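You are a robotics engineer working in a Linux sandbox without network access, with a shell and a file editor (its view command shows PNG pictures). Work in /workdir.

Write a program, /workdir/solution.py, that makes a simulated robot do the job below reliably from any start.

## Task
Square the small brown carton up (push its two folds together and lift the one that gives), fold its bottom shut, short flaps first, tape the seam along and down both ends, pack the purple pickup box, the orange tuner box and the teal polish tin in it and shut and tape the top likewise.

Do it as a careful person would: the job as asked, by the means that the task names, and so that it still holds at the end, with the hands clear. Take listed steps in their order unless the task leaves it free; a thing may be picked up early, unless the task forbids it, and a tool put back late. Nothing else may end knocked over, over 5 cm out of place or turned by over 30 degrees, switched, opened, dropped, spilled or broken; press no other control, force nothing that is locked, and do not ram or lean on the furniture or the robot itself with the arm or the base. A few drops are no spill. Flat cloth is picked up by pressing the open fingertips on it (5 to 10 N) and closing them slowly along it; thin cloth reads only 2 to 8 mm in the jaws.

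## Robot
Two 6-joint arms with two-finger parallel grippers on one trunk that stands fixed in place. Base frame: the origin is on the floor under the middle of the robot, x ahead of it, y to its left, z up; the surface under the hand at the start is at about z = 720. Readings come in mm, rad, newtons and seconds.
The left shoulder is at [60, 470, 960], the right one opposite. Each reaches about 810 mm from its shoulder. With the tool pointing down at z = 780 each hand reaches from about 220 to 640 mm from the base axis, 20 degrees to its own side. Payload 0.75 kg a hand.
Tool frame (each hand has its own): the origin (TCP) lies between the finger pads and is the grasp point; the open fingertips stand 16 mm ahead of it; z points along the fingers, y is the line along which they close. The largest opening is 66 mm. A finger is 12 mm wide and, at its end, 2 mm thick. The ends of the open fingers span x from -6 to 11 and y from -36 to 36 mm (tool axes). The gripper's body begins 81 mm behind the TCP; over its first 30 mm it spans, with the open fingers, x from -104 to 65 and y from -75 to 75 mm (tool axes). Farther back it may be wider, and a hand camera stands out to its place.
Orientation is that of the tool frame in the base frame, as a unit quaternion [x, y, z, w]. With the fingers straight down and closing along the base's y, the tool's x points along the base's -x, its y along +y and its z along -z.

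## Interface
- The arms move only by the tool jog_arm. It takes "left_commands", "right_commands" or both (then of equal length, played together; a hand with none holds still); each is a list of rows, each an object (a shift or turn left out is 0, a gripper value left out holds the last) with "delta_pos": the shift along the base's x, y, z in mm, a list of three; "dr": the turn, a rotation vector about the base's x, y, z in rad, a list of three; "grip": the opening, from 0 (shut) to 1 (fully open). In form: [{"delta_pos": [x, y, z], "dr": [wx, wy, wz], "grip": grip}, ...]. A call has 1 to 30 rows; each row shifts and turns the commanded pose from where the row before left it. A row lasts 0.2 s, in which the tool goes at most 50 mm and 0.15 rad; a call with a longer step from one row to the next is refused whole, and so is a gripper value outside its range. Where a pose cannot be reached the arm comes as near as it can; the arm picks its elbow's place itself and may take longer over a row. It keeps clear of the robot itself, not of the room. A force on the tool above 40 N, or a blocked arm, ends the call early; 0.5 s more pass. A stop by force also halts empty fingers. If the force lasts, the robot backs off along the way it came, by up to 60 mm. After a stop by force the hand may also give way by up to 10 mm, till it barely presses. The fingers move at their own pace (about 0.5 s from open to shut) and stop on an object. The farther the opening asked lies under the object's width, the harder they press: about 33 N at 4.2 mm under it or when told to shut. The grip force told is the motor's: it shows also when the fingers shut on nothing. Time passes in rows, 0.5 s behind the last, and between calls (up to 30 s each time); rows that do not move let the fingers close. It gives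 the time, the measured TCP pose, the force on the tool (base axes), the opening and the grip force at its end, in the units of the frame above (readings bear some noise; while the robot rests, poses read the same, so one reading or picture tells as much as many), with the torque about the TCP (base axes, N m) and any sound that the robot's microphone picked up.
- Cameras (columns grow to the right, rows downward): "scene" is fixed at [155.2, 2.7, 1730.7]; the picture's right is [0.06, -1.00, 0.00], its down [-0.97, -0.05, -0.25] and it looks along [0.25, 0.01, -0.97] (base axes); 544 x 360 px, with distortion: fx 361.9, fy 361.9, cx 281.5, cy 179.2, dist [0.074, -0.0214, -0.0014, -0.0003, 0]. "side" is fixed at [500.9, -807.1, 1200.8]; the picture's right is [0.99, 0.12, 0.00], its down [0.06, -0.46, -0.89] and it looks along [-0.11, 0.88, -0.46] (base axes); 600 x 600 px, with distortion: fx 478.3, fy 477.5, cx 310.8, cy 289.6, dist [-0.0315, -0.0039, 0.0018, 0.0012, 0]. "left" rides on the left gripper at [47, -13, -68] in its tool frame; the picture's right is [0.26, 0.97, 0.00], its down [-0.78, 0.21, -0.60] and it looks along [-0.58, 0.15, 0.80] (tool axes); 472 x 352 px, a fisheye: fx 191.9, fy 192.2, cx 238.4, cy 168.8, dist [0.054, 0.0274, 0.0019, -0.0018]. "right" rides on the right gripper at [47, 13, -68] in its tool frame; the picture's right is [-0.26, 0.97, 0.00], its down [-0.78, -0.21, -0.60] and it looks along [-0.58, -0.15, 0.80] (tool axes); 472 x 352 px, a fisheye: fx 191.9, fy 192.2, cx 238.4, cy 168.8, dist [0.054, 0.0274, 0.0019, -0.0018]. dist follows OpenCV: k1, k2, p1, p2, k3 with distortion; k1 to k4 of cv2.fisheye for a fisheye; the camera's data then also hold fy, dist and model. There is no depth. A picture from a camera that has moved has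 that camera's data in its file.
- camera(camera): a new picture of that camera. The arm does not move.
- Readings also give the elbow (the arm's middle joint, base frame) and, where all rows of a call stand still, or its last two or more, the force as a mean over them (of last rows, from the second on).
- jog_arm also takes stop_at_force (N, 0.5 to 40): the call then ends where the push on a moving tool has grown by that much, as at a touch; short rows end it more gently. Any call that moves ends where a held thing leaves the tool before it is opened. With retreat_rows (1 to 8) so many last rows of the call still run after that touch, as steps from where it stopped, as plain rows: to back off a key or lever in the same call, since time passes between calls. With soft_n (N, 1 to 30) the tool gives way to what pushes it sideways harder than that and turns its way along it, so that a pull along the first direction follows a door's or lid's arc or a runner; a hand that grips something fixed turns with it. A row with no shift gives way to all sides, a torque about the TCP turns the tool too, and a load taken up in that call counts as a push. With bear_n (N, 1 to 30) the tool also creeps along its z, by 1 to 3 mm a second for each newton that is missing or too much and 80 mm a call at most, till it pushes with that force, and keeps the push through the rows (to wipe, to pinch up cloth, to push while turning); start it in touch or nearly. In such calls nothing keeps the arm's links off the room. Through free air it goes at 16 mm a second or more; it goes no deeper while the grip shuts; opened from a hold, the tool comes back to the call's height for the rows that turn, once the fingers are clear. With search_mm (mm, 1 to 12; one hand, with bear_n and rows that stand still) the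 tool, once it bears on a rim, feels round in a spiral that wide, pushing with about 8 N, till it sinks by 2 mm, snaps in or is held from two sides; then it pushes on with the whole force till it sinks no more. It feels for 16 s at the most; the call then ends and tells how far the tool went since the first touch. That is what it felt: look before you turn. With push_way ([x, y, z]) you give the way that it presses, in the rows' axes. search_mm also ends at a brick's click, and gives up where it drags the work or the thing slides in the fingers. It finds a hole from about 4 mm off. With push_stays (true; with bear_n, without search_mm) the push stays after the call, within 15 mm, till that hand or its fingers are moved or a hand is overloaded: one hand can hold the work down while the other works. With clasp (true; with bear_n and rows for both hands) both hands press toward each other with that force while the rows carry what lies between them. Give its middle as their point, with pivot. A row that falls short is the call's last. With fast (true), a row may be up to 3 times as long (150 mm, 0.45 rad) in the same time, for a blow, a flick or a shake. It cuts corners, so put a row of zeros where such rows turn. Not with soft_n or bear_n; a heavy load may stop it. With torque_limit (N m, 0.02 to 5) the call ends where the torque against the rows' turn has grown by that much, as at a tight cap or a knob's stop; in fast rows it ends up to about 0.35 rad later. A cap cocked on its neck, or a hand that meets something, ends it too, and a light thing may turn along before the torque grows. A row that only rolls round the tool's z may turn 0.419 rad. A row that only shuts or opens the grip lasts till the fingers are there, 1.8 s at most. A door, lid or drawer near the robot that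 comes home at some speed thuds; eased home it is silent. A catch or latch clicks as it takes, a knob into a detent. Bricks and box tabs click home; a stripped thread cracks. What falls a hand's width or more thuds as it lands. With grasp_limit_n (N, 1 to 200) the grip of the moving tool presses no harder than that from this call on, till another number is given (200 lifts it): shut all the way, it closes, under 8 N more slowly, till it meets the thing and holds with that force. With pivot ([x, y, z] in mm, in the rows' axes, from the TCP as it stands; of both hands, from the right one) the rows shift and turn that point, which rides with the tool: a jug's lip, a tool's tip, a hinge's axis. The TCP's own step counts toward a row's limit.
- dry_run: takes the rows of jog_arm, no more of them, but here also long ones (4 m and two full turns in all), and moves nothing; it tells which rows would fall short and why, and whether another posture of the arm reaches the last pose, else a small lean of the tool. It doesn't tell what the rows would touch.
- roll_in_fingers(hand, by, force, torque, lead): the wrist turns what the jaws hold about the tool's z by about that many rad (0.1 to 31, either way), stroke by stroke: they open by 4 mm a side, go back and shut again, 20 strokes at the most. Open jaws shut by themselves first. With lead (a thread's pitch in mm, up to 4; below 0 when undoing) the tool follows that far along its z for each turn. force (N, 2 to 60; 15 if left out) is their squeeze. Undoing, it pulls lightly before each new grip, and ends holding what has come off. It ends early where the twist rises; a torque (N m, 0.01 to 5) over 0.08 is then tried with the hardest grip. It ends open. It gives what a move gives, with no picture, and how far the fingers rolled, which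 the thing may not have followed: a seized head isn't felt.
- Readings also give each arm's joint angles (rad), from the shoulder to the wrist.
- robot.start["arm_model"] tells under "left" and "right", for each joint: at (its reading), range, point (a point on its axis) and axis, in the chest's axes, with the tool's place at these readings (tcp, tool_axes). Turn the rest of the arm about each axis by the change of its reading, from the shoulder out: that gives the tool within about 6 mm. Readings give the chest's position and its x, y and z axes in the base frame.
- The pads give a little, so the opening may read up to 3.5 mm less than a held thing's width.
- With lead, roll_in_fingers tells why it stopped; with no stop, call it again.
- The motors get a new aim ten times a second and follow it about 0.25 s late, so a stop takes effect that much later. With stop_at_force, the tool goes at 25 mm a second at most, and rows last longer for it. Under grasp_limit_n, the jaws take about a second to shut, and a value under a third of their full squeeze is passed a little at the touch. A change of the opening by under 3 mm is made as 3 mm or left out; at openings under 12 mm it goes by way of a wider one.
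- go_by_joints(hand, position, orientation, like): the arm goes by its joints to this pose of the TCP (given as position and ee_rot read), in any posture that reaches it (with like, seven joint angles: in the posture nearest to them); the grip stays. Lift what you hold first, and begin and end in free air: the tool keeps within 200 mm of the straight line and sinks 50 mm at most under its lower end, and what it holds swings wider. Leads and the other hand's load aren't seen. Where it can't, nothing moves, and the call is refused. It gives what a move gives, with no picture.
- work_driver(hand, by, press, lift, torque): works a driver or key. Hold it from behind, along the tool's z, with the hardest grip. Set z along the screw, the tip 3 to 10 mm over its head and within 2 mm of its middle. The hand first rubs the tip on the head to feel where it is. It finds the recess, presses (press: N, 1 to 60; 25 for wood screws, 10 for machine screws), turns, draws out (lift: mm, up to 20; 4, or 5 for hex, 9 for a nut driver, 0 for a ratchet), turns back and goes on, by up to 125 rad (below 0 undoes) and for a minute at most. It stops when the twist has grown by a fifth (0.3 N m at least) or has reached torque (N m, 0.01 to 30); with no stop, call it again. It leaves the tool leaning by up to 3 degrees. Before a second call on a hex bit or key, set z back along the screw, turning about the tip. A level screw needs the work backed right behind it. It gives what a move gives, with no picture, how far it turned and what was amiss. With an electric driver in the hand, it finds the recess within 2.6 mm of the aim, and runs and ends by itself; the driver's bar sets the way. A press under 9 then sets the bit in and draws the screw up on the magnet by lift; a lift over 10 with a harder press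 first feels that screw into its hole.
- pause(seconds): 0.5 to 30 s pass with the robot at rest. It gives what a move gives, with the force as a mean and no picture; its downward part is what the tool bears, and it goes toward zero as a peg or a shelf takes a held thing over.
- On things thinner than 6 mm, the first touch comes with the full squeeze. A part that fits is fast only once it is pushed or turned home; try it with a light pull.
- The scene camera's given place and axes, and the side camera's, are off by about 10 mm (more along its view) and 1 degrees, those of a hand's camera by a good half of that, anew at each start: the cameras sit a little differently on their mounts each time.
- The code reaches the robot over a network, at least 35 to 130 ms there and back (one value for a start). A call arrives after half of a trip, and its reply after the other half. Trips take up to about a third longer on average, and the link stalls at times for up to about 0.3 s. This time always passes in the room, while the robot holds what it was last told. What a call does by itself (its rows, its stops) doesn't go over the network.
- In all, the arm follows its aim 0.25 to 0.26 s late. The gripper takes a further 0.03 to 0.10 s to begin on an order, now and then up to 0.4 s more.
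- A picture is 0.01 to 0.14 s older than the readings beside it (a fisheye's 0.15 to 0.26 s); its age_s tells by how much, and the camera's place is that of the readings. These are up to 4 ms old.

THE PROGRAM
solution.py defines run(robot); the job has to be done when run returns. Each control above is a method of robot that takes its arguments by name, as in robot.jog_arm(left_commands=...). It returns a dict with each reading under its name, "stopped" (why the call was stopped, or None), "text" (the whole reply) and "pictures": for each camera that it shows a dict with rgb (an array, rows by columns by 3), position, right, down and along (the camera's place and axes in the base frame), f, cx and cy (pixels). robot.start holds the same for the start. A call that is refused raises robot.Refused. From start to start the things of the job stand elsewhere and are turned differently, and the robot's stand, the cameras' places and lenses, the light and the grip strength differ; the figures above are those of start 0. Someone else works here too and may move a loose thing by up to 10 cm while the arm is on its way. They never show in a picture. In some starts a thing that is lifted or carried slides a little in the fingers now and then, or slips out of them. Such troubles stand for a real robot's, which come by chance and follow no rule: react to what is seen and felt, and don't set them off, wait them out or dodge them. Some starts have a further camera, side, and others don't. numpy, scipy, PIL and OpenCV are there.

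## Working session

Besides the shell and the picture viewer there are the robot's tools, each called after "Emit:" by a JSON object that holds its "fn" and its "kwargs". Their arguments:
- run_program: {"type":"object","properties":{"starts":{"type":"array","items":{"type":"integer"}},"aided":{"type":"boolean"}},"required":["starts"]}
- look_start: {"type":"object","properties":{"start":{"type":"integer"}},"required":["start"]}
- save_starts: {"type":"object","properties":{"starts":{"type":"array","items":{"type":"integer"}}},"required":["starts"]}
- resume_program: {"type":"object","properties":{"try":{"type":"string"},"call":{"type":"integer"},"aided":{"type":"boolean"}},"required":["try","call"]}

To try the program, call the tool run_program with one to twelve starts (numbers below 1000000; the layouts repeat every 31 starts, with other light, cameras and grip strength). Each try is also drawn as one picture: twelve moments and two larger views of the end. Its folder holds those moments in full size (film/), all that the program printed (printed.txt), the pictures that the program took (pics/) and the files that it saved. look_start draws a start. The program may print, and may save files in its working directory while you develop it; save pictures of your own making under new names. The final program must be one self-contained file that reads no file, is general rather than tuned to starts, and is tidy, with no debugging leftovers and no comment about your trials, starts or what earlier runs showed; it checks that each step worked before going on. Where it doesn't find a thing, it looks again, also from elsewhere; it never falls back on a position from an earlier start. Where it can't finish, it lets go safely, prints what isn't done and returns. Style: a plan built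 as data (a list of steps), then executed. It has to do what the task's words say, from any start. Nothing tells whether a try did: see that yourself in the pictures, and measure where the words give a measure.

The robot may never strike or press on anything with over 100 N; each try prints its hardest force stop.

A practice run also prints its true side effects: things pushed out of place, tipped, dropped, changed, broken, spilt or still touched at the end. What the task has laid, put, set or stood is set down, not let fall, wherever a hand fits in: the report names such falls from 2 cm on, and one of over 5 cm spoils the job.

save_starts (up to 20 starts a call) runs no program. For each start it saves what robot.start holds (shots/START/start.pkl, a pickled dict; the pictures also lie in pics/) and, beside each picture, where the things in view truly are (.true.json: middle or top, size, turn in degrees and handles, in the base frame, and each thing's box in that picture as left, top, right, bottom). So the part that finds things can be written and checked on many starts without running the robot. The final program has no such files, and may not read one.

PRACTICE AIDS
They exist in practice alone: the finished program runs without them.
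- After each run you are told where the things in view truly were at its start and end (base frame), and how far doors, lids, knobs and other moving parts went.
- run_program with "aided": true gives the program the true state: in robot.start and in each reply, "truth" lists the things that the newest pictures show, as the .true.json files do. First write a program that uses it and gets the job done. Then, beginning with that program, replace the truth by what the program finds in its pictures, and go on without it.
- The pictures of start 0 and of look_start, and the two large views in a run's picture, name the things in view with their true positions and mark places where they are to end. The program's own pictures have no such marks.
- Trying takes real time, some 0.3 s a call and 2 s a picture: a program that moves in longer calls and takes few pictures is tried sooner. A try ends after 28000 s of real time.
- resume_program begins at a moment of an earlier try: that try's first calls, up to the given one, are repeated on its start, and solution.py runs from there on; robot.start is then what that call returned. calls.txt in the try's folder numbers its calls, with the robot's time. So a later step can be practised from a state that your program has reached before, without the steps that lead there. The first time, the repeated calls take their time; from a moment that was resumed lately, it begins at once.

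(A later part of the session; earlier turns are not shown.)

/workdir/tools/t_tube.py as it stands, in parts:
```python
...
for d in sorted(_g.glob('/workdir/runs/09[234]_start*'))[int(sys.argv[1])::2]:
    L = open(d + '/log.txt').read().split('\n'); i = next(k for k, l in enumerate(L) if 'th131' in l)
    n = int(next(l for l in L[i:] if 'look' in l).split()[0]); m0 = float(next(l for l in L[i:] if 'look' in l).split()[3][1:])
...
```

Emit:
{"fn": "run_program", "kwargs": {"starts": [3088,3072,3092,3098,3074,3076,3077,3079,3080,3081,3082,3083], "aided": true}}

```text
start 3088: the program ran to its end; ended at 1289 s after 712 calls; force stops 0; side effects: none; picture: runs/104_start3088/film.png
truly, at the start (base frame, mm): small brown carton middle [410.0, -25.0, 722.0], turned -90.0 degrees; purple pickup box middle [392.0, 341.0, 749.0], turned 32.0 degrees; small brown carton inside top [365.0, -25.0, 793.0], turned -90.0 degrees; orange tuner box middle [437.0, 258.0, 751.0], turned 25.0 degrees; teal polish tin middle [483.0, 174.0, 754.0], turned 29.0 degrees; small brown carton front bottom flap middle [324.0, -25.0, 722.0], turned to 0.0 degrees (shut 90.0, open 0.0); small brown carton left bottom flap middle [328.0, 10.0, 728.0], turned to 0.0 degrees (shut 90.0, open 0.0); small brown carton back bottom flap middle [324.0, -165.0, 731.0], turned to 0.0 degrees (shut 90.0, open 0.0); small brown carton left wall middle [410.0, 10.0, 728.0], turned to 2.0 degrees (shut 90.0, open 0.0); small brown carton back wall middle [410.0, -165.0, 731.0], turned to 178.0 degrees (shut 90.0, open 0.0); small brown carton left top flap middle [492.0, 10.0, 728.0], turned to 0.0 degrees (shut 90.0, open 0.0); small brown carton front top flap middle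 [496.0, -25.0, 722.0], turned to 0.0 degrees (shut 90.0, open 0.0); small brown carton back top flap middle [496.0, -165.0, 731.0], turned to 0.0 degrees (shut 90.0, open 0.0); order board middle [437.0, 258.0, 724.0], turned 29.0 degrees; red tape gun middle [400.0, -400.0, 749.0], turned 0.0 degrees
truly, at the end (base frame, mm): small brown carton middle [362.0, -220.0, 772.0], turned 127.0 degrees; purple pickup box middle [461.0, -222.0, 747.0], turned 38.0 degrees; small brown carton inside top [419.0, -176.0, 728.0], turned 127.0 degrees; orange tuner box middle [382.0, -118.0, 750.0], turned 42.0 degrees; teal polish tin middle [482.0, 175.0, 754.0], turned 29.0 degrees; red tape gun middle [412.0, -404.0, 749.0], turned -7.0 degrees; small brown carton front top flap middle [361.0, -220.0, 859.0], turned to -1.5 degrees (shut 90.0, open 0.0); small brown carton left top flap middle [482.0, -258.0, 855.0], turned to 0.0 degrees (shut 90.0, open 0.0)
truly, parts that move: small brown carton front bottom flap turns from 90 (shut) to 0 (open) degrees: 0 at the start, 0 to 90.3 on the way, 90.1 at the end; small brown carton left bottom flap turns from 90 (shut) to 0 (open) degrees: 0 at the start, -4 to 124.5 on the way, 89.8 at the end; small brown carton back bottom flap turns from 90 (shut) to 0 (open) degrees: 0 at the start, -1 to 90.3 on the way, 90.1 at the end; small brown carton left wall turns from 90 (shut) to 0 (open) degrees: 2 at the start, 2 to 135 on the way, 87.3 at the end; small brown carton back wall turns from 90 (shut) to 0 (open) degrees: 178 at the start, 45 to 178 on the way, 92.7 at the end; small brown carton left top flap turns from 90 (shut) to 0 (open) degrees: 0 at the start, 0 to 0 on the way, 0 at the end; small brown carton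 front top flap turns from 90 (shut) to 0 (open) degrees: 0 at the start, -3.5 to 1.6 on the way, -1.5 at the end; small brown carton back top flap turns from 90 (shut) to 0 (open) degrees: 0 at the start, -0.9 to 5.9 on the way, 0.2 at the end

start 3072: the program ran to its end; ended at 1710 s after 883 calls; force stops 0; side effects: none; picture: runs/104_start3072/film.png
truly, at the start (base frame, mm): small brown carton middle [373.0, -180.0, 722.0], turned -89.0 degrees; purple pickup box middle [289.0, 46.0, 749.0], turned 128.0 degrees; small brown carton inside top [328.0, -181.0, 793.0], turned -89.0 degrees; orange tuner box middle [367.0, 101.0, 751.0], turned 121.0 degrees; teal polish tin middle [444.0, 156.0, 754.0], turned 125.0 degrees; order board middle [367.0, 101.0, 724.0], turned 125.0 degrees; small brown carton back wall middle [376.0, -320.0, 731.0], turned to 178.0 degrees (shut 90.0, open 0.0); small brown carton back top flap middle [462.0, -318.0, 731.0], turned to 0.0 degrees (shut 90.0, open 0.0); small brown carton right wall middle [376.0, -355.0, 724.0], turned to 2.0 degrees (shut 90.0, open 0.0); small brown carton back bottom flap middle [289.0, -322.0, 731.0], turned to 0.0 degrees (shut 90.0, open 0.0); small brown carton right top flap middle [459.0, -353.0, 724.0], turned to -0.0 degrees (shut 90.0, open 0.0); small brown carton right bottom flap middle [294.0, -357.0, 724.0], turned to -0.0 degrees (shut 90.0, open 0.0); small brown carton left wall middle [372.0, -145.0, 728.0], turned to 2.0 degrees (shut 90.0, open 0.0); small brown carton front top flap middle [459.0, -178.0, 722.0], turned to 0.0 degrees (shut 90.0, open 0.0); small brown carton front bottom flap middle [286.0, -182.0, 722.0], turned to 0.0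 degrees (shut 90.0, open 0.0); small brown carton left top flap middle [454.0, -143.0, 728.0], turned to 0.0 degrees (shut 90.0, open 0.0)
truly, at the end (base frame, mm): small brown carton middle [334.0, -195.0, 772.0], turned 127.0 degrees; red tape gun middle [362.0, -554.0, 749.0], turned 23.0 degrees
truly, parts that move: small brown carton back wall turns from 90 (shut) to 0 (open) degrees: 178 at the start, 45 to 178 on the way, 92.8 at the end; small brown carton back top flap turns from 90 (shut) to 0 (open) degrees: 0 at the start, -3.1 to 90.4 on the way, 90.3 at the end; small brown carton right wall turns from 90 (shut) to 0 (open) degrees: 2 at the start, 2 to 135 on the way, 87.2 at the end; small brown carton back bottom flap turns from 90 (shut) to 0 (open) degrees: 0 at the start, -0.6 to 90.3 on the way, 90 at the end; small brown carton right top flap turns from 90 (shut) to 0 (open) degrees: -0 at the start, -2 to 119.6 on the way, 90 at the end; small brown carton right bottom flap turns from 90 (shut) to 0 (open) degrees: -0 at the start, -5 to 122 on the way, 89.7 at the end; small brown carton left wall turns from 90 (shut) to 0 (open) degrees: 2 at the start, 2 to 135 on the way, 87.2 at the end; small brown carton front top flap turns from 90 (shut) to 0 (open) degrees: 0 at the start, -1.3 to 90.3 on the way, 90.2 at the end

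start 3092: the program ran to its end; ended at 1880 s after 1053 calls; force stops 0; side effects: none; picture: runs/104_start3092/film.png
truly, at the start (base frame, mm): small brown carton middle [413.0, -207.0, 722.0], turned -103.0 degrees; purple pickup box middle [481.0, 12.0, 749.0], turned -161.0 degrees; small brown carton inside top [370.0, -198.0, 793.0], turned -103.0 degrees; orange tuner box middle [454.0, 103.0, 751.0], turned -168.0 degrees; teal polish tin middle [427.0, 194.0, 754.0], turned -164.0 degrees; small brown carton back bottom flap middle [298.0, -325.0, 731.0], turned to 0.0 degrees (shut 90.0, open 0.0); small brown carton back wall middle [382.0, -344.0, 731.0], turned to 178.0 degrees (shut 90.0, open 0.0); small brown carton front bottom flap middle [329.0, -188.0, 722.0], turned to 0.0 degrees (shut 90.0, open 0.0); small brown carton left bottom flap middle [340.0, -155.0, 728.0], turned to 0.0 degrees (shut 90.0, open 0.0); small brown carton left wall middle [421.0, -173.0, 728.0], turned to 2.0 degrees (shut 90.0, open 0.0); small brown carton right bottom flap middle [294.0, -360.0, 724.0], turned to -0.0 degrees (shut 90.0, open 0.0); small brown carton back top flap middle [467.0, -363.0, 731.0], turned to 0.0 degrees (shut 90.0, open 0.0); small brown carton front top flap middle [497.0, -226.0, 722.0], turned to 0.0 degrees (shut 90.0, open 0.0); small brown carton left top flap middle [501.0, -191.0, 728.0], turned to 0.0 degrees (shut 90.0, open 0.0); order board middle [454.0, 103.0, 724.0], turned -164.0 degrees; red tape gun middle [371.0, -564.0, 749.0], turned 21.0 degrees
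truly, at the end (base frame, mm): small brown carton middle [335.0, -219.0, 772.0], turned 129.0 degrees; red tape gun middle [377.0, -559.0, 749.0], turned 23.0 degrees; small brown carton left top flap middle [434.0, -229.0, 819.0], turned to 90.0 degrees (shut 90.0, open 0.0)
truly, parts that move: small brown carton back bottom flap turns from 90 (shut) to 0 (open) degrees: 0 at the start, -0.6 to 90.3 on the way, 90 at the end; small brown carton back wall turns from 90 (shut) to 0 (open) degrees: 178 at the start, 45 to 178 on the way, 91 at the end; small brown carton front bottom flap turns from 90 (shut) to 0 (open) degrees: 0 at the start, -0.1 to 90.3 on the way, 90 at the end; small brown carton left bottom flap turns from 90 (shut) to 0 (open) degrees: 0 at the start, -4.4 to 124.1 on the way, 89.7 at the end; small brown carton left wall turns from 90 (shut) to 0 (open) degrees: 2 at the start, 2 to 135 on the way, 89 at the end; small brown carton right bottom flap turns from 90 (shut) to 0 (open) degrees: -0 at the start, -5 to 123.9 on the way, 89.7 at the end; small brown carton back top flap turns from 90 (shut) to 0 (open) degrees: 0 at the start, -1.8 to 90.3 on the way, 90.3 at the end; small brown carton front top flap turns from 90 (shut) to 0 (open) degrees: 0 at the start, -1.9 to 90.3 on the way, 90.3 at the end

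start 3098: the program ran to its end; ended at 1655 s after 902 calls; force stops 0; side effects: none; picture: runs/104_start3098/film.png
truly, at the start (base frame, mm): small brown carton middle [456.0, -107.0, 722.0], turned -79.0 degrees; purple pickup box middle [567.0, 150.0, 749.0], turned -90.0 degrees; small brown carton inside top [412.0, -115.0, 793.0], turned -79.0 degrees; orange tuner box middle [473.0, 154.0, 751.0], turned -97.0 degrees; teal polish tin middle [378.0, 159.0, 754.0], turned -93.0 degrees; small brown carton left bottom flap middle [368.0, -87.0, 728.0], turned to 0.0 degrees (shut 90.0, open 0.0); small brown carton front bottom flap middle [371.0, -123.0, 722.0], turned to 0.0 degrees (shut 90.0, open 0.0); small brown carton left wall middle [449.0, -72.0, 728.0], turned to 2.0 degrees (shut 90.0, open 0.0); small brown carton back bottom flap middle [397.0, -260.0, 731.0], turned to 0.0 degrees (shut 90.0, open 0.0); order board middle [473.0, 154.0, 724.0], turned -93.0 degrees; small brown carton back wall middle [481.0, -244.0, 731.0], turned to 178.0 degrees (shut 90.0, open 0.0); small brown carton left top flap middle [530.0, -57.0, 728.0], turned to 0.0 degrees (shut 90.0, open 0.0); small brown carton right bottom flap middle [407.0, -294.0, 724.0], turned to -0.0 degrees (shut 90.0, open 0.0); small brown carton front top flap middle [540.0, -91.0, 722.0], turned to 0.0 degrees (shut 90.0, open 0.0); small brown carton right wall middle [488.0, -279.0, 724.0], turned to 2.0 degrees (shut 90.0, open 0.0); small brown carton back top flap middle [566.0, -228.0, 731.0], turned to 0.0 degrees (shut 90.0, open 0.0)
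truly, at the end (base frame, mm): small brown carton middle [321.0, -194.0, 772.0], turned 128.0 degrees; small brown carton inside top [378.0, -150.0, 728.0], turned 128.0 degrees; red tape gun middle [415.0, -462.0, 749.0], turned -21.0 degrees
truly, parts that move: small brown carton left bottom flap turns from 90 (shut) to 0 (open) degrees: 0 at the start, -4.3 to 124.4 on the way, 89.7 at the end; small brown carton front bottom flap turns from 90 (shut) to 0 (open) degrees: 0 at the start, 0 to 90.3 on the way, 90 at the end; small brown carton left wall turns from 90 (shut) to 0 (open) degrees: 2 at the start, 2 to 135 on the way, 87.3 at the end; small brown carton back bottom flap turns from 90 (shut) to 0 (open) degrees: 0 at the start, -3.1 to 90.3 on the way, 90 at the end; small brown carton back wall turns from 90 (shut) to 0 (open) degrees: 178 at the start, 45 to 178 on the way, 92.7 at the end; small brown carton left top flap turns from 90 (shut) to 0 (open) degrees: 0 at the start, -0.5 to 118.1 on the way, 90 at the end; small brown carton right bottom flap turns from 90 (shut) to 0 (open) degrees: -0 at the start, -5.1 to 116.3 on the way, 89.7 at the end; small brown carton front top flap turns from 90 (shut) to 0 (open) degrees: 0 at the start, -4.2 to 90.3 on the way, 90.3 at the end

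start 3074: the program ran to its end; ended at 1519 s after 883 calls; force stops 0; side effects: none; picture: runs/104_start3074/film.png
truly, at the start (base frame, mm): small brown carton middle [304.0, -135.0, 722.0], turned -76.0 degrees; purple pickup box middle [299.0, 251.0, 749.0], turned 19.0 degrees; small brown carton inside top [261.0, -145.0, 793.0], turned -76.0 degrees; orange tuner box middle [326.0, 160.0, 751.0], turned 12.0 degrees; teal polish tin middle [353.0, 69.0, 754.0], turned 16.0 degrees; order board middle [326.0, 160.0, 724.0], turned 16.0 degrees; small brown carton back wall middle [337.0, -271.0, 731.0], turned to 178.0 degrees (shut 90.0, open 0.0); small brown carton back top flap middle [421.0, -250.0, 731.0], turned to 0.0 degrees (shut 90.0, open 0.0); small brown carton right wall middle [345.0, -305.0, 724.0], turned to 2.0 degrees (shut 90.0, open 0.0); small brown carton back bottom flap middle [253.0, -291.0, 731.0], turned to 0.0 degrees (shut 90.0, open 0.0); small brown carton front top flap middle [388.0, -115.0, 722.0], turned to 0.0 degrees (shut 90.0, open 0.0); small brown carton left wall middle [296.0, -101.0, 728.0], turned to 2.0 degrees (shut 90.0, open 0.0); small brown carton left top flap middle [376.0, -81.0, 728.0], turned to 0.0 degrees (shut 90.0, open 0.0); small brown carton front bottom flap middle [220.0, -155.0, 722.0], turned to 0.0 degrees (shut 90.0, open 0.0); small brown carton left bottom flap middle [215.0, -120.0, 728.0], turned to 0.0 degrees (shut 90.0, open 0.0); red tape gun middle [376.0, -459.0, 749.0], turned -19.0 degrees
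truly, at the end (base frame, mm): small brown carton middle [442.0, -112.0, 841.0], turned 130.0 degrees; purple pickup box middle [299.0, 251.0, 749.0], turned 19.0 degrees; small brown carton inside top [387.0, -158.0, 886.0], turned 130.0 degrees; orange tuner box middle [326.0, 160.0, 751.0], turned 12.0 degrees; teal polish tin middle [353.0, 69.0, 754.0], turned 16.0 degrees; red tape gun middle [387.0, -456.0, 749.0], turned -19.0 degrees; small brown carton left bottom flap middle [432.0, -210.0, 888.0], turned to 90.0 degrees (shut 90.0, open 0.0); small brown carton back bottom flap middle [356.0, -177.0, 892.0], turned to 90.2 degrees (shut 90.0, open 0.0); small brown carton back wall middle [328.0, -200.0, 841.0], turned to 92.1 degrees (shut 90.0, open 0.0); small brown carton left wall middle [453.0, -238.0, 841.0], turned to 87.9 degrees (shut 90.0, open 0.0)
truly, parts that move: small brown carton back wall turns from 90 (shut) to 0 (open) degrees: 178 at the start, 45 to 178 on the way, 92.1 at the end; small brown carton back top flap turns from 90 (shut) to 0 (open) degrees: 0 at the start, -1 to 1.9 on the way, 1.5 at the end; small brown carton right wall turns from 90 (shut) to 0 (open) degrees: 2 at the start, 2 to 135 on the way, 87.9 at the end; small brown carton back bottom flap turns from 90 (shut) to 0 (open) degrees: 0 at the start, -0.8 to 90.3 on the way, 90.2 at the end; small brown carton front top flap turns from 90 (shut) to 0 (open) degrees: 0 at the start, -0.8 to 5.8 on the way, -0.8 at the end; small brown carton left wall turns from 90 (shut) to 0 (open) degrees: 2 at the start, 2 to 135 on the way, 87.9 at the end; small brown carton left top flap turns from 90 (shut) to 0 (open) degrees: 0 at the start, 0 to 0.3 on the way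, 0.3 at the end; small brown carton front bottom flap turns from 90 (shut) to 0 (open) degrees: 0 at the start, 0 to 90.4 on the way, 90.3 at the end

start 3076: the program ran to its end; ended at 1722 s after 939 calls; force stops 0; side effects: none; picture: runs/104_start3076/film.png
truly, at the start (base frame, mm): small brown carton middle [420.0, -43.0, 722.0], turned -68.0 degrees; purple pickup box middle [468.0, 285.0, 749.0], turned 61.0 degrees; small brown carton inside top [378.0, -60.0, 793.0], turned -68.0 degrees; orange tuner box middle [549.0, 235.0, 751.0], turned 54.0 degrees; teal polish tin middle [629.0, 184.0, 754.0], turned 58.0 degrees; small brown carton front bottom flap middle [340.0, -75.0, 722.0], turned to 0.0 degrees (shut 90.0, open 0.0); small brown carton left bottom flap middle [330.0, -41.0, 728.0], turned to 0.0 degrees (shut 90.0, open 0.0); order board middle [549.0, 235.0, 724.0], turned 58.0 degrees; small brown carton back bottom flap middle [392.0, -205.0, 731.0], turned to 0.0 degrees (shut 90.0, open 0.0); small brown carton left wall middle [406.0, -10.0, 728.0], turned to 2.0 degrees (shut 90.0, open 0.0); small brown carton back wall middle [472.0, -173.0, 731.0], turned to 178.0 degrees (shut 90.0, open 0.0); small brown carton right bottom flap middle [409.0, -236.0, 724.0], turned to -0.0 degrees (shut 90.0, open 0.0); small brown carton left top flap middle [483.0, 20.0, 728.0], turned to 0.0 degrees (shut 90.0, open 0.0); small brown carton right wall middle [485.0, -205.0, 724.0], turned to 2.0 degrees (shut 90.0, open 0.0); small brown carton front top flap middle [500.0, -11.0, 722.0], turned to 0.0 degrees (shut 90.0, open 0.0); small brown carton back top flap middle [552.0, -140.0, 731.0], turned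 to 0.0 degrees (shut 90.0, open 0.0)
truly, at the end (base frame, mm): small brown carton middle [332.0, -193.0, 772.0], turned 127.0 degrees; red tape gun middle [398.0, -410.0, 749.0], turned -12.0 degrees
truly, parts that move: small brown carton front bottom flap turns from 90 (shut) to 0 (open) degrees: 0 at the start, 0 to 90.4 on the way, 90 at the end; small brown carton left bottom flap turns from 90 (shut) to 0 (open) degrees: 0 at the start, -3.8 to 124.9 on the way, 89.7 at the end; small brown carton back bottom flap turns from 90 (shut) to 0 (open) degrees: 0 at the start, -1.3 to 90.3 on the way, 90.2 at the end; small brown carton left wall turns from 90 (shut) to 0 (open) degrees: 2 at the start, 2 to 135 on the way, 87.3 at the end; small brown carton back wall turns from 90 (shut) to 0 (open) degrees: 178 at the start, 45 to 178 on the way, 92.7 at the end; small brown carton right bottom flap turns from 90 (shut) to 0 (open) degrees: -0 at the start, -5 to 121.8 on the way, 89.7 at the end; small brown carton left top flap turns from 90 (shut) to 0 (open) degrees: 0 at the start, -0.4 to 124.3 on the way, 90 at the end; small brown carton right wall turns from 90 (shut) to 0 (open) degrees: 2 at the start, 2 to 135 on the way, 87.3 at the end

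start 3077: the program ran to its end; ended at 1684 s after 936 calls; force stops 0; side effects: none; picture: runs/104_start3077/film.png
truly, at the start (base frame, mm): small brown carton middle [357.0, -88.0, 722.0], turned -96.0 degrees; purple pickup box middle [477.0, 131.0, 749.0], turned -122.0 degrees; small brown carton inside top [313.0, -84.0, 793.0], turned -96.0 degrees; orange tuner box middle [399.0, 186.0, 751.0], turned -129.0 degrees; teal polish tin middle [322.0, 241.0, 754.0], turned -125.0 degrees; small brown carton front top flap middle [443.0, -98.0, 722.0], turned to 0.0 degrees (shut 90.0, open 0.0); small brown carton left wall middle [361.0, -53.0, 728.0], turned to 2.0 degrees (shut 90.0, open 0.0); small brown carton left top flap middle [443.0, -62.0, 728.0], turned to 0.0 degrees (shut 90.0, open 0.0); small brown carton back wall middle [342.0, -227.0, 731.0], turned to 178.0 degrees (shut 90.0, open 0.0); small brown carton back top flap middle [428.0, -237.0, 731.0], turned to 0.0 degrees (shut 90.0, open 0.0); small brown carton front bottom flap middle [271.0, -79.0, 722.0], turned to 0.0 degrees (shut 90.0, open 0.0); small brown carton left bottom flap middle [279.0, -45.0, 728.0], turned to 0.0 degrees (shut 90.0, open 0.0); small brown carton right wall middle [338.0, -263.0, 724.0], turned to 2.0 degrees (shut 90.0, open 0.0); small brown carton right top flap middle [420.0, -271.0, 724.0], turned to -0.0 degrees (shut 90.0, open 0.0); small brown carton back bottom flap middle [256.0, -218.0, 731.0], turned to 0.0 degrees (shut 90.0, open 0.0); small brown carton right bottom flap middle [256.0, -254.0, 724.0], turned to -0.0 degrees (shut 90.0, open 0.0)
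truly, at the end (base frame, mm): small brown carton middle [330.0, -196.0, 772.0], turned 127.0 degrees; red tape gun middle [382.0, -557.0, 749.0], turned -38.0 degrees
truly, parts that move: small brown carton front top flap turns from 90 (shut) to 0 (open) degrees: 0 at the start, -0.9 to 90.3 on the way, 90.2 at the end; small brown carton left wall turns from 90 (shut) to 0 (open) degrees: 2 at the start, 2 to 135 on the way, 87.2 at the end; small brown carton left top flap turns from 90 (shut) to 0 (open) degrees: 0 at the start, -0.3 to 117.9 on the way, 90 at the end; small brown carton back wall turns from 90 (shut) to 0 (open) degrees: 178 at the start, 45 to 178 on the way, 92.8 at the end; small brown carton back top flap turns from 90 (shut) to 0 (open) degrees: 0 at the start, -2.6 to 90.3 on the way, 90.3 at the end; small brown carton front bottom flap turns from 90 (shut) to 0 (open) degrees: 0 at the start, 0 to 90.3 on the way, 90 at the end; small brown carton left bottom flap turns from 90 (shut) to 0 (open) degrees: 0 at the start, -4.3 to 124.5 on the way, 89.7 at the end; small brown carton right wall turns from 90 (shut) to 0 (open) degrees: 2 at the start, 2 to 135 on the way, 87.2 at the end

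start 3079: the program ran to its end; ended at 2126 s after 1228 calls; force stops 0; side effects: none; picture: runs/104_start3079/film.png
truly, at the start (base frame, mm): small brown carton middle [395.0, -124.0, 722.0], turned -119.0 degrees; purple pickup box middle [549.0, 118.0, 749.0], turned -113.0 degrees; small brown carton inside top [356.0, -102.0, 793.0], turned -119.0 degrees; orange tuner box middle [464.0, 160.0, 751.0], turned -120.0 degrees; teal polish tin middle [379.0, 202.0, 754.0], turned -116.0 degrees; small brown carton back bottom flap middle [252.0, -204.0, 731.0], turned to 0.0 degrees (shut 90.0, open 0.0); small brown carton front bottom flap middle [320.0, -82.0, 722.0], turned to 0.0 degrees (shut 90.0, open 0.0); small brown carton left bottom flap middle [340.0, -53.0, 728.0], turned to 0.0 degrees (shut 90.0, open 0.0); small brown carton back wall middle [328.0, -246.0, 731.0], turned to 178.0 degrees (shut 90.0, open 0.0); small brown carton left wall middle [412.0, -93.0, 728.0], turned to 2.0 degrees (shut 90.0, open 0.0); small brown carton right bottom flap middle [238.0, -237.0, 724.0], turned to -0.0 degrees (shut 90.0, open 0.0); small brown carton right wall middle [310.0, -277.0, 724.0], turned to 2.0 degrees (shut 90.0, open 0.0); small brown carton back top flap middle [403.0, -288.0, 731.0], turned to 0.0 degrees (shut 90.0, open 0.0); small brown carton front top flap middle [471.0, -166.0, 722.0], turned to 0.0 degrees (shut 90.0, open 0.0); small brown carton left top flap middle [484.0, -133.0, 728.0], turned to 0.0 degrees (shut 90.0, open 0.0); small brown carton right top flap middle [383.0, -317.0, 724.0], turned to -0.0 degrees (shut 90.0, open 0.0)
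truly, at the end (base frame, mm): small brown carton middle [342.0, -200.0, 772.0], turned 128.0 degrees; red tape gun middle [440.0, -454.0, 749.0], turned -24.0 degrees
truly, parts that move: small brown carton back bottom flap turns from 90 (shut) to 0 (open) degrees: 0 at the start, -0.8 to 90.3 on the way, 90 at the end; small brown carton front bottom flap turns from 90 (shut) to 0 (open) degrees: 0 at the start, 0 to 90.4 on the way, 90 at the end; small brown carton left bottom flap turns from 90 (shut) to 0 (open) degrees: 0 at the start, -2.4 to 124.2 on the way, 89.7 at the end; small brown carton back wall turns from 90 (shut) to 0 (open) degrees: 178 at the start, 45 to 178 on the way, 92.7 at the end; small brown carton left wall turns from 90 (shut) to 0 (open) degrees: 2 at the start, 2 to 135 on the way, 87.3 at the end; small brown carton right bottom flap turns from 90 (shut) to 0 (open) degrees: -0 at the start, -5 to 122.1 on the way, 89.7 at the end; small brown carton right wall turns from 90 (shut) to 0 (open) degrees: 2 at the start, 2 to 135 on the way, 87.3 at the end; small brown carton back top flap turns from 90 (shut) to 0 (open) degrees: 0 at the start, -1.2 to 90.4 on the way, 90.3 at the end

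start 3080: the program ran to its end; ended at 1783 s after 982 calls; force stops 0; side effects: none; picture: runs/104_start3080/film.png
truly, at the start (base frame, mm): small brown carton middle [376.0, -41.0, 722.0], turned -98.0 degrees; purple pickup box middle [335.0, 240.0, 749.0], turned 86.0 degrees; small brown carton inside top [332.0, -35.0, 793.0], turned -98.0 degrees; orange tuner box middle [430.0, 228.0, 751.0], turned 79.0 degrees; teal polish tin middle [524.0, 216.0, 754.0], turned 83.0 degrees; order board middle [430.0, 228.0, 724.0], turned 83.0 degrees; small brown carton left wall middle [381.0, -6.0, 728.0], turned to 2.0 degrees (shut 90.0, open 0.0); small brown carton left bottom flap middle [299.0, 5.0, 728.0], turned to 0.0 degrees (shut 90.0, open 0.0); small brown carton front bottom flap middle [290.0, -30.0, 722.0], turned to 0.0 degrees (shut 90.0, open 0.0); small brown carton back wall middle [357.0, -180.0, 731.0], turned to 178.0 degrees (shut 90.0, open 0.0); small brown carton back bottom flap middle [271.0, -168.0, 731.0], turned to 0.0 degrees (shut 90.0, open 0.0); small brown carton left top flap middle [462.0, -18.0, 728.0], turned to 0.0 degrees (shut 90.0, open 0.0); small brown carton front top flap middle [461.0, -53.0, 722.0], turned to 0.0 degrees (shut 90.0, open 0.0); small brown carton back top flap middle [443.0, -192.0, 731.0], turned to 0.0 degrees (shut 90.0, open 0.0); small brown carton right bottom flap middle [271.0, -204.0, 724.0], turned to -0.0 degrees (shut 90.0, open 0.0); carton leaflet middle [743.0, -69.0, 853.0], turned -96.0 degrees
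truly, at the end (base frame, mm): small brown carton middle [332.0, -196.0, 772.0], turned 127.0 degrees; red tape gun middle [394.0, -443.0, 749.0], turned 22.0 degrees
truly, parts that move: small brown carton left wall turns from 90 (shut) to 0 (open) degrees: 2 at the start, 2 to 135 on the way, 87.2 at the end; small brown carton left bottom flap turns from 90 (shut) to 0 (open) degrees: 0 at the start, -4.8 to 124.4 on the way, 89.7 at the end; small brown carton front bottom flap turns from 90 (shut) to 0 (open) degrees: 0 at the start, 0 to 90.4 on the way, 90 at the end; small brown carton back wall turns from 90 (shut) to 0 (open) degrees: 178 at the start, 45 to 178 on the way, 92.8 at the end; small brown carton back bottom flap turns from 90 (shut) to 0 (open) degrees: 0 at the start, -0.6 to 90.3 on the way, 90 at the end; small brown carton left top flap turns from 90 (shut) to 0 (open) degrees: 0 at the start, 0 to 118.3 on the way, 90 at the end; small brown carton front top flap turns from 90 (shut) to 0 (open) degrees: 0 at the start, -1.2 to 90.3 on the way, 90.3 at the end; small brown carton back top flap turns from 90 (shut) to 0 (open) degrees: 0 at the start, -0.9 to 90.3 on the way, 90.3 at the end

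start 3081: the program ran to its end; ended at 1625 s after 893 calls; force stops 0; side effects: none; picture: runs/104_start3081/film.png
truly, at the start (base frame, mm): small brown carton middle [362.0, -113.0, 722.0], turned -62.0 degrees; purple pickup box middle [330.0, 100.0, 749.0], turned -169.0 degrees; small brown carton inside top [322.0, -134.0, 793.0], turned -62.0 degrees; orange tuner box middle [316.0, 194.0, 751.0], turned -176.0 degrees; teal polish tin middle [302.0, 288.0, 754.0], turned -172.0 degrees; small brown carton left bottom flap middle [272.0, -121.0, 728.0], turned to 0.0 degrees (shut 90.0, open 0.0); small brown carton left wall middle [345.0, -82.0, 728.0], turned to 2.0 degrees (shut 90.0, open 0.0); small brown carton front bottom flap middle [285.0, -153.0, 722.0], turned to 0.0 degrees (shut 90.0, open 0.0); order board middle [316.0, 194.0, 724.0], turned -172.0 degrees; small brown carton back bottom flap middle [351.0, -277.0, 731.0], turned to 0.0 degrees (shut 90.0, open 0.0); small brown carton back wall middle [427.0, -237.0, 731.0], turned to 178.0 degrees (shut 90.0, open 0.0); small brown carton left top flap middle [418.0, -44.0, 728.0], turned to 0.0 degrees (shut 90.0, open 0.0); small brown carton front top flap middle [438.0, -73.0, 722.0], turned to 0.0 degrees (shut 90.0, open 0.0); small brown carton right bottom flap middle [371.0, -306.0, 724.0], turned to -0.0 degrees (shut 90.0, open 0.0); small brown carton right wall middle [444.0, -268.0, 724.0], turned to 2.0 degrees (shut 90.0, open 0.0); small brown carton back top flap middle [503.0, -196.0, 731.0], turned to 0.0 degrees (shut 90.0, open 0.0)
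truly, at the end (base frame, mm): small brown carton middle [338.0, -194.0, 772.0], turned 130.0 degrees; red tape gun middle [367.0, -470.0, 749.0], turned -27.0 degrees
truly, parts that move: small brown carton left bottom flap turns from 90 (shut) to 0 (open) degrees: 0 at the start, -3.9 to 124.4 on the way, 89.7 at the end; small brown carton left wall turns from 90 (shut) to 0 (open) degrees: 2 at the start, 2 to 135 on the way, 87.3 at the end; small brown carton front bottom flap turns from 90 (shut) to 0 (open) degrees: 0 at the start, 0 to 90.3 on the way, 90 at the end; small brown carton back bottom flap turns from 90 (shut) to 0 (open) degrees: 0 at the start, -0.9 to 90.3 on the way, 90 at the end; small brown carton back wall turns from 90 (shut) to 0 (open) degrees: 178 at the start, 45 to 178 on the way, 92.7 at the end; small brown carton left top flap turns from 90 (shut) to 0 (open) degrees: 0 at the start, -0.5 to 117.7 on the way, 90 at the end; small brown carton front top flap turns from 90 (shut) to 0 (open) degrees: 0 at the start, -1 to 90.3 on the way, 90.2 at the end; small brown carton right bottom flap turns from 90 (shut) to 0 (open) degrees: -0 at the start, -5.1 to 122 on the way, 89.7 at the end

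start 3082: the program ran to its end; ended at 1840 s after 979 calls; force stops 0; side effects: none; picture: runs/104_start3082/film.png
truly, at the start (base frame, mm): purple pickup box middle [378.0, 175.0, 749.0], turned 77.0 degrees; small brown carton inside top [395.0, -149.0, 793.0], turned -103.0 degrees; orange tuner box middle [470.0, 148.0, 751.0], turned 70.0 degrees; teal polish tin middle [561.0, 122.0, 754.0], turned 74.0 degrees; small brown carton back wall middle [408.0, -296.0, 731.0], turned to 178.0 degrees (shut 90.0, open 0.0); small brown carton back bottom flap middle [324.0, -277.0, 731.0], turned to 0.0 degrees (shut 90.0, open 0.0); small brown carton right wall middle [400.0, -330.0, 724.0], turned to 2.0 degrees (shut 90.0, open 0.0); small brown carton right bottom flap middle [320.0, -312.0, 724.0], turned to -0.0 degrees (shut 90.0, open 0.0); small brown carton front bottom flap middle [354.0, -140.0, 722.0], turned to 0.0 degrees (shut 90.0, open 0.0); small brown carton back top flap middle [492.0, -314.0, 731.0], turned to 0.0 degrees (shut 90.0, open 0.0); small brown carton left wall middle [446.0, -125.0, 728.0], turned to 2.0 degrees (shut 90.0, open 0.0); small brown carton left bottom flap middle [366.0, -107.0, 728.0], turned to 0.0 degrees (shut 90.0, open 0.0); small brown carton right top flap middle [481.0, -348.0, 724.0], turned to -0.0 degrees (shut 90.0, open 0.0); small brown carton front top flap middle [523.0, -178.0, 722.0], turned to 0.0 degrees (shut 90.0, open 0.0); small brown carton left top flap middle [527.0, -143.0, 728.0], turned to 0.0 degrees (shut 90.0, open 0.0); order board middle [470.0, 148.0, 724.0], turned 74.0 degrees
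truly, at the end (base frame, mm): small brown carton middle [333.0, -192.0, 772.0], turned 127.0 degrees; small brown carton inside top [390.0, -148.0, 728.0], turned 127.0 degrees; red tape gun middle [389.0, -534.0, 749.0], turned 5.0 degrees
truly, parts that move: small brown carton back wall turns from 90 (shut) to 0 (open) degrees: 178 at the start, 45 to 178 on the way, 92.8 at the end; small brown carton back bottom flap turns from 90 (shut) to 0 (open) degrees: 0 at the start, -2.4 to 90.3 on the way, 90 at the end; small brown carton right wall turns from 90 (shut) to 0 (open) degrees: 2 at the start, 2 to 135 on the way, 87.2 at the end; small brown carton right bottom flap turns from 90 (shut) to 0 (open) degrees: -0 at the start, -5 to 121.5 on the way, 89.7 at the end; small brown carton front bottom flap turns from 90 (shut) to 0 (open) degrees: 0 at the start, -0.1 to 90.4 on the way, 90 at the end; small brown carton back top flap turns from 90 (shut) to 0 (open) degrees: 0 at the start, -4 to 90.3 on the way, 90.3 at the end; small brown carton left wall turns from 90 (shut) to 0 (open) degrees: 2 at the start, 2 to 135 on the way, 87.2 at the end; small brown carton left bottom flap turns from 90 (shut) to 0 (open) degrees: 0 at the start, -3.7 to 124.9 on the way, 89.7 at the end

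start 3083: the program ran to its end; ended at 1741 s after 957 calls; force stops 0; side effects: none; picture: runs/104_start3083/film.png
truly, at the start (base frame, mm): purple pickup box middle [416.0, 273.0, 749.0], turned 17.0 degrees; small brown carton inside top [360.0, -153.0, 793.0], turned -95.0 degrees; orange tuner box middle [440.0, 181.0, 751.0], turned 10.0 degrees; teal polish tin middle [463.0, 89.0, 754.0], turned 14.0 degrees; small brown carton left wall middle [408.0, -122.0, 728.0], turned to 2.0 degrees (shut 90.0, open 0.0); small brown carton left bottom flap middle [326.0, -115.0, 728.0], turned to 0.0 degrees (shut 90.0, open 0.0); small brown carton front bottom flap middle [319.0, -149.0, 722.0], turned to 0.0 degrees (shut 90.0, open 0.0); small brown carton left top flap middle [490.0, -129.0, 728.0], turned to 0.0 degrees (shut 90.0, open 0.0); small brown carton front top flap middle [491.0, -164.0, 722.0], turned to 0.0 degrees (shut 90.0, open 0.0); small brown carton back wall middle [393.0, -296.0, 731.0], turned to 178.0 degrees (shut 90.0, open 0.0); small brown carton back bottom flap middle [307.0, -289.0, 731.0], turned to 0.0 degrees (shut 90.0, open 0.0); small brown carton back top flap middle [479.0, -304.0, 731.0], turned to 0.0 degrees (shut 90.0, open 0.0); small brown carton right wall middle [389.0, -331.0, 724.0], turned to 2.0 degrees (shut 90.0, open 0.0); small brown carton right bottom flap middle [307.0, -324.0, 724.0], turned to -0.0 degrees (shut 90.0, open 0.0); small brown carton right top flap middle [472.0, -338.0, 724.0], turned to -0.0 degrees (shut 90.0, open 0.0); order board middle [440.0, 181.0, 724.0], turned 14.0 degrees
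truly, at the end (base frame, mm): small brown carton middle [333.0, -193.0, 772.0], turned 128.0 degrees; small brown carton inside top [390.0, -149.0, 728.0], turned 128.0 degrees; red tape gun middle [421.0, -515.0, 749.0], turned 16.0 degrees
truly, parts that move: small brown carton left wall turns from 90 (shut) to 0 (open) degrees: 2 at the start, 2 to 135 on the way, 87.2 at the end; small brown carton left bottom flap turns from 90 (shut) to 0 (open) degrees: 0 at the start, -3.8 to 123.9 on the way, 89.7 at the end; small brown carton front bottom flap turns from 90 (shut) to 0 (open) degrees: 0 at the start, -3.6 to 90.3 on the way, 90 at the end; small brown carton left top flap turns from 90 (shut) to 0 (open) degrees: 0 at the start, -0.1 to 118 on the way, 90 at the end; small brown carton front top flap turns from 90 (shut) to 0 (open) degrees: 0 at the start, -2.7 to 90.3 on the way, 90.2 at the end; small brown carton back wall turns from 90 (shut) to 0 (open) degrees: 178 at the start, 45 to 178 on the way, 92.8 at the end; small brown carton back bottom flap turns from 90 (shut) to 0 (open) degrees: 0 at the start, -4 to 90.3 on the way, 90 at the end; small brown carton back top flap turns from 90 (shut) to 0 (open) degrees: 0 at the start, -0.7 to 90.4 on the way, 90.3 at the end
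```

```bash
cd /workdir; grep -H -B1 "TROUBLE\|FAILED" runs/104_start*/log.txt | grep -v "^--" | sed 's/runs\/104_start//; s/\/log.txt//' | cut -c1-210; grep -c resync runs/104_start*/log.txt | sed 's/runs\/104_start//; s/\/log.txt//' | tr '\n' ' '; grep -H "out of reach\|REFUSED" runs/104_start*/log.txt | sed 's/runs\/104_start//; s/\/log.txt//; s/approached as far as the arm can//' | cut -c1-200
```

```text
3074-407 tape the bottom: the tape does not hold the seam and both ends
3074:407 TROUBLE [('tape', 2426)] 
3074-523 tape the bottom: the tape does not hold the seam and both ends
3074:523 TROUBLE [('tape', 2426)] 
3074-639 tape the bottom: the tape does not hold the seam and both ends
3074:639 TROUBLE [('tape', 2426)] 
3074-753 tape the bottom: the tape does not hold the seam and both ends
3074:753 TROUBLE [('tape', 2426)] 
3074-871 tape the bottom: the tape does not hold the seam and both ends
3074:871 TROUBLE [('tape', 2426)] 
3074-876  l e[-6 -2 1] f[1 0 0] r e[1 0 1] f[-1 1 -2] C[388 -150 841] d-50 th88 B[90 90 0 0]
3074:878 FAILED Trouble('gave up') [] 
3076-632 pack the tin: stopped in row 5 (right hand): the held thing left the tool; the commanded pose is now the measured one
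3076:632 TROUBLE [('pack', 2672), ('move', 386), ('send', 361)] [(518, 'purple pickup box')]
3077-492 pack the purple box: the purple box has moved
3077:492 TROUBLE [('pack', 2670), ('pick', 2562), ('check_closely', 1465)] [(490, 'purple pickup box')]
3079-596 pack the orange box: the orange box has moved
3079:596 TROUBLE [('pack', 2670), ('pick', 2562), ('check_closely', 1465)] [(553, 'purple pickup box'), (595, 'orange tuner box')]
3079-955 tape the top: the tape does not take hold
3079:955 TROUBLE [('tape', 2420), ('tape_second_half', 2361), ('lay', 2339)] [(553, 'purple pickup box'), (595, 'orange tuner box'), (734, 'purple pickup box'), (734, 'orange tuner box'), (734, 'teal polish tin
3079-1080 tape the top: the tape does not take hold
3079:1080 TROUBLE [('tape', 2420), ('tape_second_half', 2361), ('lay', 2339)] [(553, 'purple pickup box'), (595, 'orange tuner box'), (734, 'purple pickup box'), (734, 'orange tuner box'), (734, 'teal polish ti
3080-418 tape the bottom: the gun is not to be seen
3080:418 TROUBLE [('tape', 2423), ('find_again', 1489), ('find', 1485)] 
3080-529 pack the purple box: the purple box has moved
3080:529 TROUBLE [('pack', 2670), ('pick', 2562), ('check_closely', 1465)] [(527, 'purple pickup box')]
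3080-960 tape the top: the gun is not to be seen
3080:960 TROUBLE [('tape', 2423), ('find_again', 1489), ('find', 1485)] [(527, 'purple pickup box'), (593, 'purple pickup box'), (726, 'purple pickup box'), (726, 'orange tuner box'), (726, 'teal polish tin'), 
3082-289 tape the bottom: the gun has moved
3082:289 TROUBLE [('tape', 2418), ('take_gun', 2189), ('gun_below', 2169)] 
3082-873 tape the top: stopped in row 25 (right hand): the held thing left the tool; the commanded pose is now the measured one
3082:873 TROUBLE [('tape', 2422), ('put_gun_back', 2208), ('move', 386), ('send', 361)] [(528, 'purple pickup box'), (591, 'orange tuner box'), (659, 'purple pickup box'), (659, 'orange tuner box'), (659, 'teal
3083-515 pack the purple box: stopped in row 6 (left hand): the held thing left the tool; the commanded pose is now the measured one
3083:515 TROUBLE [('pack', 2665), ('pass_on', 2619), ('set_down', 2577), ('settle', 401)] 
3083-672 pack the tin: stopped in row 5 (right hand): the held thing left the tool; the commanded pose is now the measured one
3083:672 TROUBLE [('pack', 2672), ('move', 386), ('send', 361)] [(553, 'purple pickup box'), (559, 'purple pickup box')]
3088-591 pack the orange box: the orange box is not in the carton
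3088:591 TROUBLE [('pack', 2687)] [(524, 'purple pickup box')]
3088-617 pack the orange box: the orange box is not to be seen
3088:617 TROUBLE [('pack', 2664), ('find_again', 1489), ('find', 1485)] [(524, 'purple pickup box')]
3088-644 pack the orange box: the orange box is not to be seen
3088:644 TROUBLE [('pack', 2664), ('find_again', 1489), ('find', 1485)] [(524, 'purple pickup box')]
3088-672 pack the orange box: the orange box is not to be seen
3088:672 TROUBLE [('pack', 2664), ('find_again', 1489), ('find', 1485)] [(524, 'purple pickup box')]
3088-699 pack the orange box: the orange box is not to be seen
3088:699 TROUBLE [('pack', 2664), ('find_again', 1489), ('find', 1485)] [(524, 'purple pickup box')]
3088-704  l e[-4 2 5] f[2 1 0] r e[-2 -1 -10] f[1 2 1] C[418 -174 772] d-52 th87
3088:707 FAILED Trouble('gave up') [] [(524, 'purple pickup box')]
3092-598 pack the orange box: stopped in row 6 (right hand): the held thing left the tool; the commanded pose is now the measured one
3092:598 TROUBLE [('pack', 2672), ('move', 386), ('send', 361)] [(549, 'purple pickup box')]
3092-627 pack the orange box: stopped in row 5 (right hand): the held thing left the tool; the commanded pose is now the measured one
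3092:627 TROUBLE [('pack', 2672), ('move', 386), ('send', 361)] [(549, 'purple pickup box')]
3092-650 pack the orange box: the orange box has moved
3092:650 TROUBLE [('pack', 2670), ('pick', 2562), ('check_closely', 1465)] [(549, 'purple pickup box'), (649, 'orange tuner box')]
3092-764 pack the tin: stopped in row 5 (right hand): the held thing left the tool; the commanded pose is now the measured one
3092:764 TROUBLE [('pack', 2672), ('move', 386), ('send', 361)] [(549, 'purple pickup box'), (649, 'orange tuner box'), (718, 'orange tuner box')]
3072:4 3074:2 3076:2 3077:2 3079:2 3080:3 3081:2 3082:1 3083:2 3088:2 3092:5 3098:2 
```

```bash
cd /workdir && awk '$1>=280&&$1<=410' runs/104_start3074/log.txt | cut -c1-170; grep -h "stripe" runs/104_start3074/log.txt | tail -14 | cut -c1-120
```

```text
286  look carton m0.59 n281 err [-1 1 1] th1 [51 -2 53 89] C[358 -102 841] d-72 th90 B[0 87 0 0]
286 == 5 tape the bottom t542
291  look carton m0.59 n244 err [-2 1 1] th1 [1 -2 1 1] C[359 -102 841] d-72 th90 B[52 87 52 87]
295 near l e[1 1 -1] f[-2 2 1] o40 r e[-1 0 -4] f[-2 -2 2] o40 C[359 -100 841] d-71 th90 B[52 87 52 87]
296 shoved l e[1 1 -3] f[3 1 0] o40 r e[-2 2 -4] f[-2 -2 1] o40 C[388 -144 841] d-50 th88 B[51 88 51 88]
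302  look carton m0.61 n272 err [-2 1 0] th0 [-2 -2 52 88] C[386 -144 841] d-50 th88 B[51 88 0 0]
303  stripe scene [2 2 4 9 -8 7 2 29 19 8 1 7]
307  look gun m0.74 n321 err [1 1 0]
311  look gun m0.63 n108 err [4 -3 0]
318 grasped 0 -1/30 R[-459 -285 -145] L90 t57 y0 in [2 2 0] [1 -41 0] e[7 -3 0] f[-2 1 0] o22 C[386 -144] d-50 [51 0]
320 raised R[-480 -282 -156] L26 t26 y-49 in [12 2 -2] [-1 -6 -1] e[-1 -1 -1] f[3 -2 -3] o22 C[386 -144] d-50 [51 0]
322 ready R[-184 -21 29] L-11 t6 y-2 in [17 -1 1] [-1 -6 0] e[0 0 -5] f[-4 3 -2] o22 C[386 -144] d-50 [51 51]
327  look carton m0.58 n405 err [-1 0 0] th1 [0 1 3 -3] C[386 -144 841] d-50 th88 B[51 88 51 88]
331 held (0, 42) l e[-4 2 2] f[2 -4 21] o65 C[387 -143 842] d-50 th88
333 (-150 22 -15) R[-145 -26 6] L-16 t6 y-2 in [17 -1 1] [-1 -6 0] e[-1 -1 0] f[-1 0 -6] o22 C[387 -143] d-50 
337  look carton m0.52 n181 err [-3 0 0] th0 [0 0 0 0] C[387 -143 842] d-50 th88
340  look gun m0.79 n0 roller err [-2 -2 2] [-1 0 0]
342 (-140 -56 -15 0 0 -3) R[-140 -5 -62] L-16 t0 y-1 in [18 -1 2] [-1 -6 0] e[0 0 -2] f[1 -4 -3] o22 C[387 -143] d-50 
343 (-120 -56 -15 4 0 -1) R[-119 5 -62] L-17 t0 y4 in [19 -2 2] [-1 -6 5] e[-3 1 -3] f[-7 3 -4] o23 C[387 -142] d-50 
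344 (-120 -56 -15 8 0 2) R[-119 2 -66] L-17 t1 y1 in [21 -2 2] [-8 -8 13] e[5 4 0] f[-7 0 -3] o26 C[387 -142] d-50 
345  ! heard: rip, rip
345 (-120 -4 -15 8 0 6) R[-119 5 -15] L-17 t1 y0 in [20 -2 2] [-9 -9 13] e[7 5 -1] f[-7 0 -7] o26 C[387 -142] d-50 
346 (-120 -4 -14 0 0 0) R[-126 17 -18] L-14 t-4 y3 in [24 -1 4] [1 -1 1] e[-1 2 -2] f[-1 2 -6] o22 C[387 -142] d-50 
347 (-135 24 -14) R[-141 16 9] L-14 t-4 y1 in [24 -1 4] [0 -1 1] e[-1 2 -3] f[1 -3 -5] o22 C[387 -142] d-50 
349  look gun m2.39 n0 roller err [-5 0 7] [-2 -1 0]
352 (-85 24 -6 0 0 2) R[-84 8 18] L-6 t0 y1 in [24 0 3] [1 -1 1] e[1 2 0] f[-2 4 -3] o22 C[387 -142] d-50 
353  ! heard: rip
353 (-85 11 -6 0 6 3) R[-84 5 11] L-7 t0 y-1 in [24 -1 3] [-1 -2 0] e[-1 4 5] f[-2 0 11] o22 C[387 -142] d-50 
354  ! heard: rip
354 (-60 11 0 1 8 5) R[-56 5 12] L-2 t0 y-2 in [23 0 2] [-2 -2 -1] e[-1 0 4] f[-2 1 6] o22 C[387 -142] d-50 
355  ! heard: rip, rip
355 (-12 11 0 1 8 5) R[-9 6 11] L-1 t0 y-1 in [23 0 2] [0 -2 -1] e[-2 0 4] f[-1 3 6] o22 C[387 -142] d-50 
356 (-12 11 0 0 8 4) R[-12 5 11] L-1 t0 y-3 in [24 0 2] [-3 -1 0] e[0 1 4] f[0 3 7] o22 C[387 -142] d-50 
364 held (-55, 60, -45) l e[-2 2 1] f[1 -1 23] o0 C[386 -143 841] d-50 th88
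365  ! heard: rip, rip
365 (40 11 10 1 8 2) R[38 7 11] L9 t1 y0 in [22 1 0] [1 -2 0] e[-5 4 3] f[-1 -2 7] o22 C[386 -143] d-50 
366  ! heard: rip, rip
366 (70 11 28 2 8 2) R[72 8 10] L27 t0 y1 in [21 0 -2] [-1 -3 4] e[-1 0 2] f[-3 -1 7] o22 C[386 -143] d-50 
367 (88 11 45 1 7 3) R[83 6 11] L46 t0 y2 in [20 1 -4] [-1 -4 6] e[-3 -2 -2] f[-4 -3 3] o23 C[386 -143] d-50 
368  ! heard: rip
368 (108 11 53 1 7 4) R[106 3 9] L54 t1 y3 in [20 0 -5] [-2 -5 8] e[1 -1 -5] f[-4 -1 3] o24 C[386 -143] d-50 
369 (120 13 53 0 1 5) R[117 7 8] L53 t2 y1 in [23 1 -4] [0 -3 0] e[-2 1 -3] f[-4 -3 -5] o22 C[386 -143] d-50 
370 (144 8 53 0 0 2) R[136 7 9] L55 t3 y0 in [23 2 -5] [0 -3 0] e[-3 3 1] f[-5 -3 -5] o22 C[386 -143] d-50 
372  look gun m0.13 n0 roller err [718 366 -907] [2 -12 -6]
374 (144 -16 53 0 0 -1) R[141 2 -15] L55 t3 y-1 in [23 2 -5] [0 -3 0] e[2 -1 0] f[-5 -3 -4] o22 C[386 -143] d-50 
375 (116 -16 54 0 0 1) R[121 1 -23] L55 t2 y0 in [24 1 -4] [0 -4 -1] e[9 -2 -6] f[9 4 -5] o22 C[386 -143] d-50 
376 (120 -16 54 -3 0 3) R[121 -1 -21] L54 t4 y0 in [24 3 -4] [3 -5 -6] e[4 -2 -3] f[2 -1 -4] o24 C[386 -143] d-50 
377  ! heard: rip
377 (120 -16 54 -4 0 3) R[121 1 -22] L54 t4 y-1 in [24 3 -4] [4 -5 -8] e[4 0 -3] f[7 2 -4] o24 C[386 -143] d-50 
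378 (120 -16 54 -8 0 7) R[121 0 -24] L54 t2 y3 in [24 2 -3] [10 -8 -12] e[-1 0 0] f[7 1 -4] o26 C[386 -143] d-50 
379  ! heard: rip
379 (120 -35 54 -8 1 11) R[121 2 -42] L54 t2 y3 in [25 2 -3] [11 -8 -13] e[-3 -1 3] f[9 0 -2] o26 C[386 -143] d-50 
380 (120 -62 48 -8 1 13) R[122 2 -72] L49 t3 y3 in [24 2 -3] [10 -8 -13] e[-3 -2 -1] f[12 3 -4] o26 C[386 -143] d-50 
381 (120 -62 41 -7 0 12) R[121 2 -70] L42 t3 y3 in [25 2 -2] [11 -8 -13] e[-4 0 1] f[10 5 -5] o26 C[386 -143] d-50 
382  ! heard: snap
382 (120 -61 34 -7 0 12) R[127 3 -63] L35 t3 y1 in [25 3 -2] [11 -8 -14] e[-1 1 8] f[13 3 -1] o26 C[386 -143] d-50 
383 (123 -60 26 -6 0 10) R[133 3 -57] L27 t3 y1 in [25 2 -2] [11 -9 -13] e[0 5 12] f[11 2 1] o26 C[386 -143] d-50 
384 (160 np.float64(-25) np.float64(38)) R[186 6 -47] L31 t-2 y4 in [26 2 -3] [6 -2 -9] e[2 -1 -3] f[-4 -4 -5] o24 C[386 -143] d-50 
385 (160 60 20) R[179 24 47] L15 t-4 y0 in [27 3 -1] [2 3 -6] e[0 2 -2] f[2 2 -5] o23 C[386 -143] d-50 
388 left off C[386 -143 841] d-50 th88
392 over home R[-409 -161 -155] L28 t30 y-42 in [24 2 3] [1 -9 -1] e[0 0 -1] f[4 -2 2] o22 C[386 -143] d-50 
396 down R[-393 -165 -147] L88 t57 y-2 in [17 3 1] [1 -40 0] e[0 1 -1] f[2 -3 0] o22 C[386 -143] d-50 
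404  look gun m0.76 n326 err [-1 2 0]
406  look carton m0.61 n235 err [-2 1 0] th1 [0 0 90 90] C[386 -143 841] d-50 th88 B[90 90 0 0]
407  stripe scene [40 38 30 24 20 17 14 12 13 14 17 22]
407 tape the bottom: the tape does not hold the seam and both ends
407 TROUBLE [('tape', 2426)] 
303  stripe scene [2 2 4 9 -8 7 2 29 19 8 1 7]
407  stripe scene [40 38 30 24 20 17 14 12 13 14 17 22]
417  stripe scene [39 39 30 24 20 17 14 12 13 14 17 22]
523  stripe scene [40 39 30 23 19 16 14 12 13 14 18 22]
533  stripe scene [41 40 29 23 19 16 13 12 13 14 17 22]
639  stripe scene [39 38 28 22 19 15 13 13 13 15 18 24]
649  stripe scene [39 38 28 23 19 16 13 13 13 15 18 24]
753  stripe scene [39 36 27 22 18 16 13 13 13 15 19 24]
763  stripe scene [39 36 27 22 19 16 13 13 13 15 18 24]
871  stripe scene [39 36 29 22 19 16 14 13 14 16 19 25]
```

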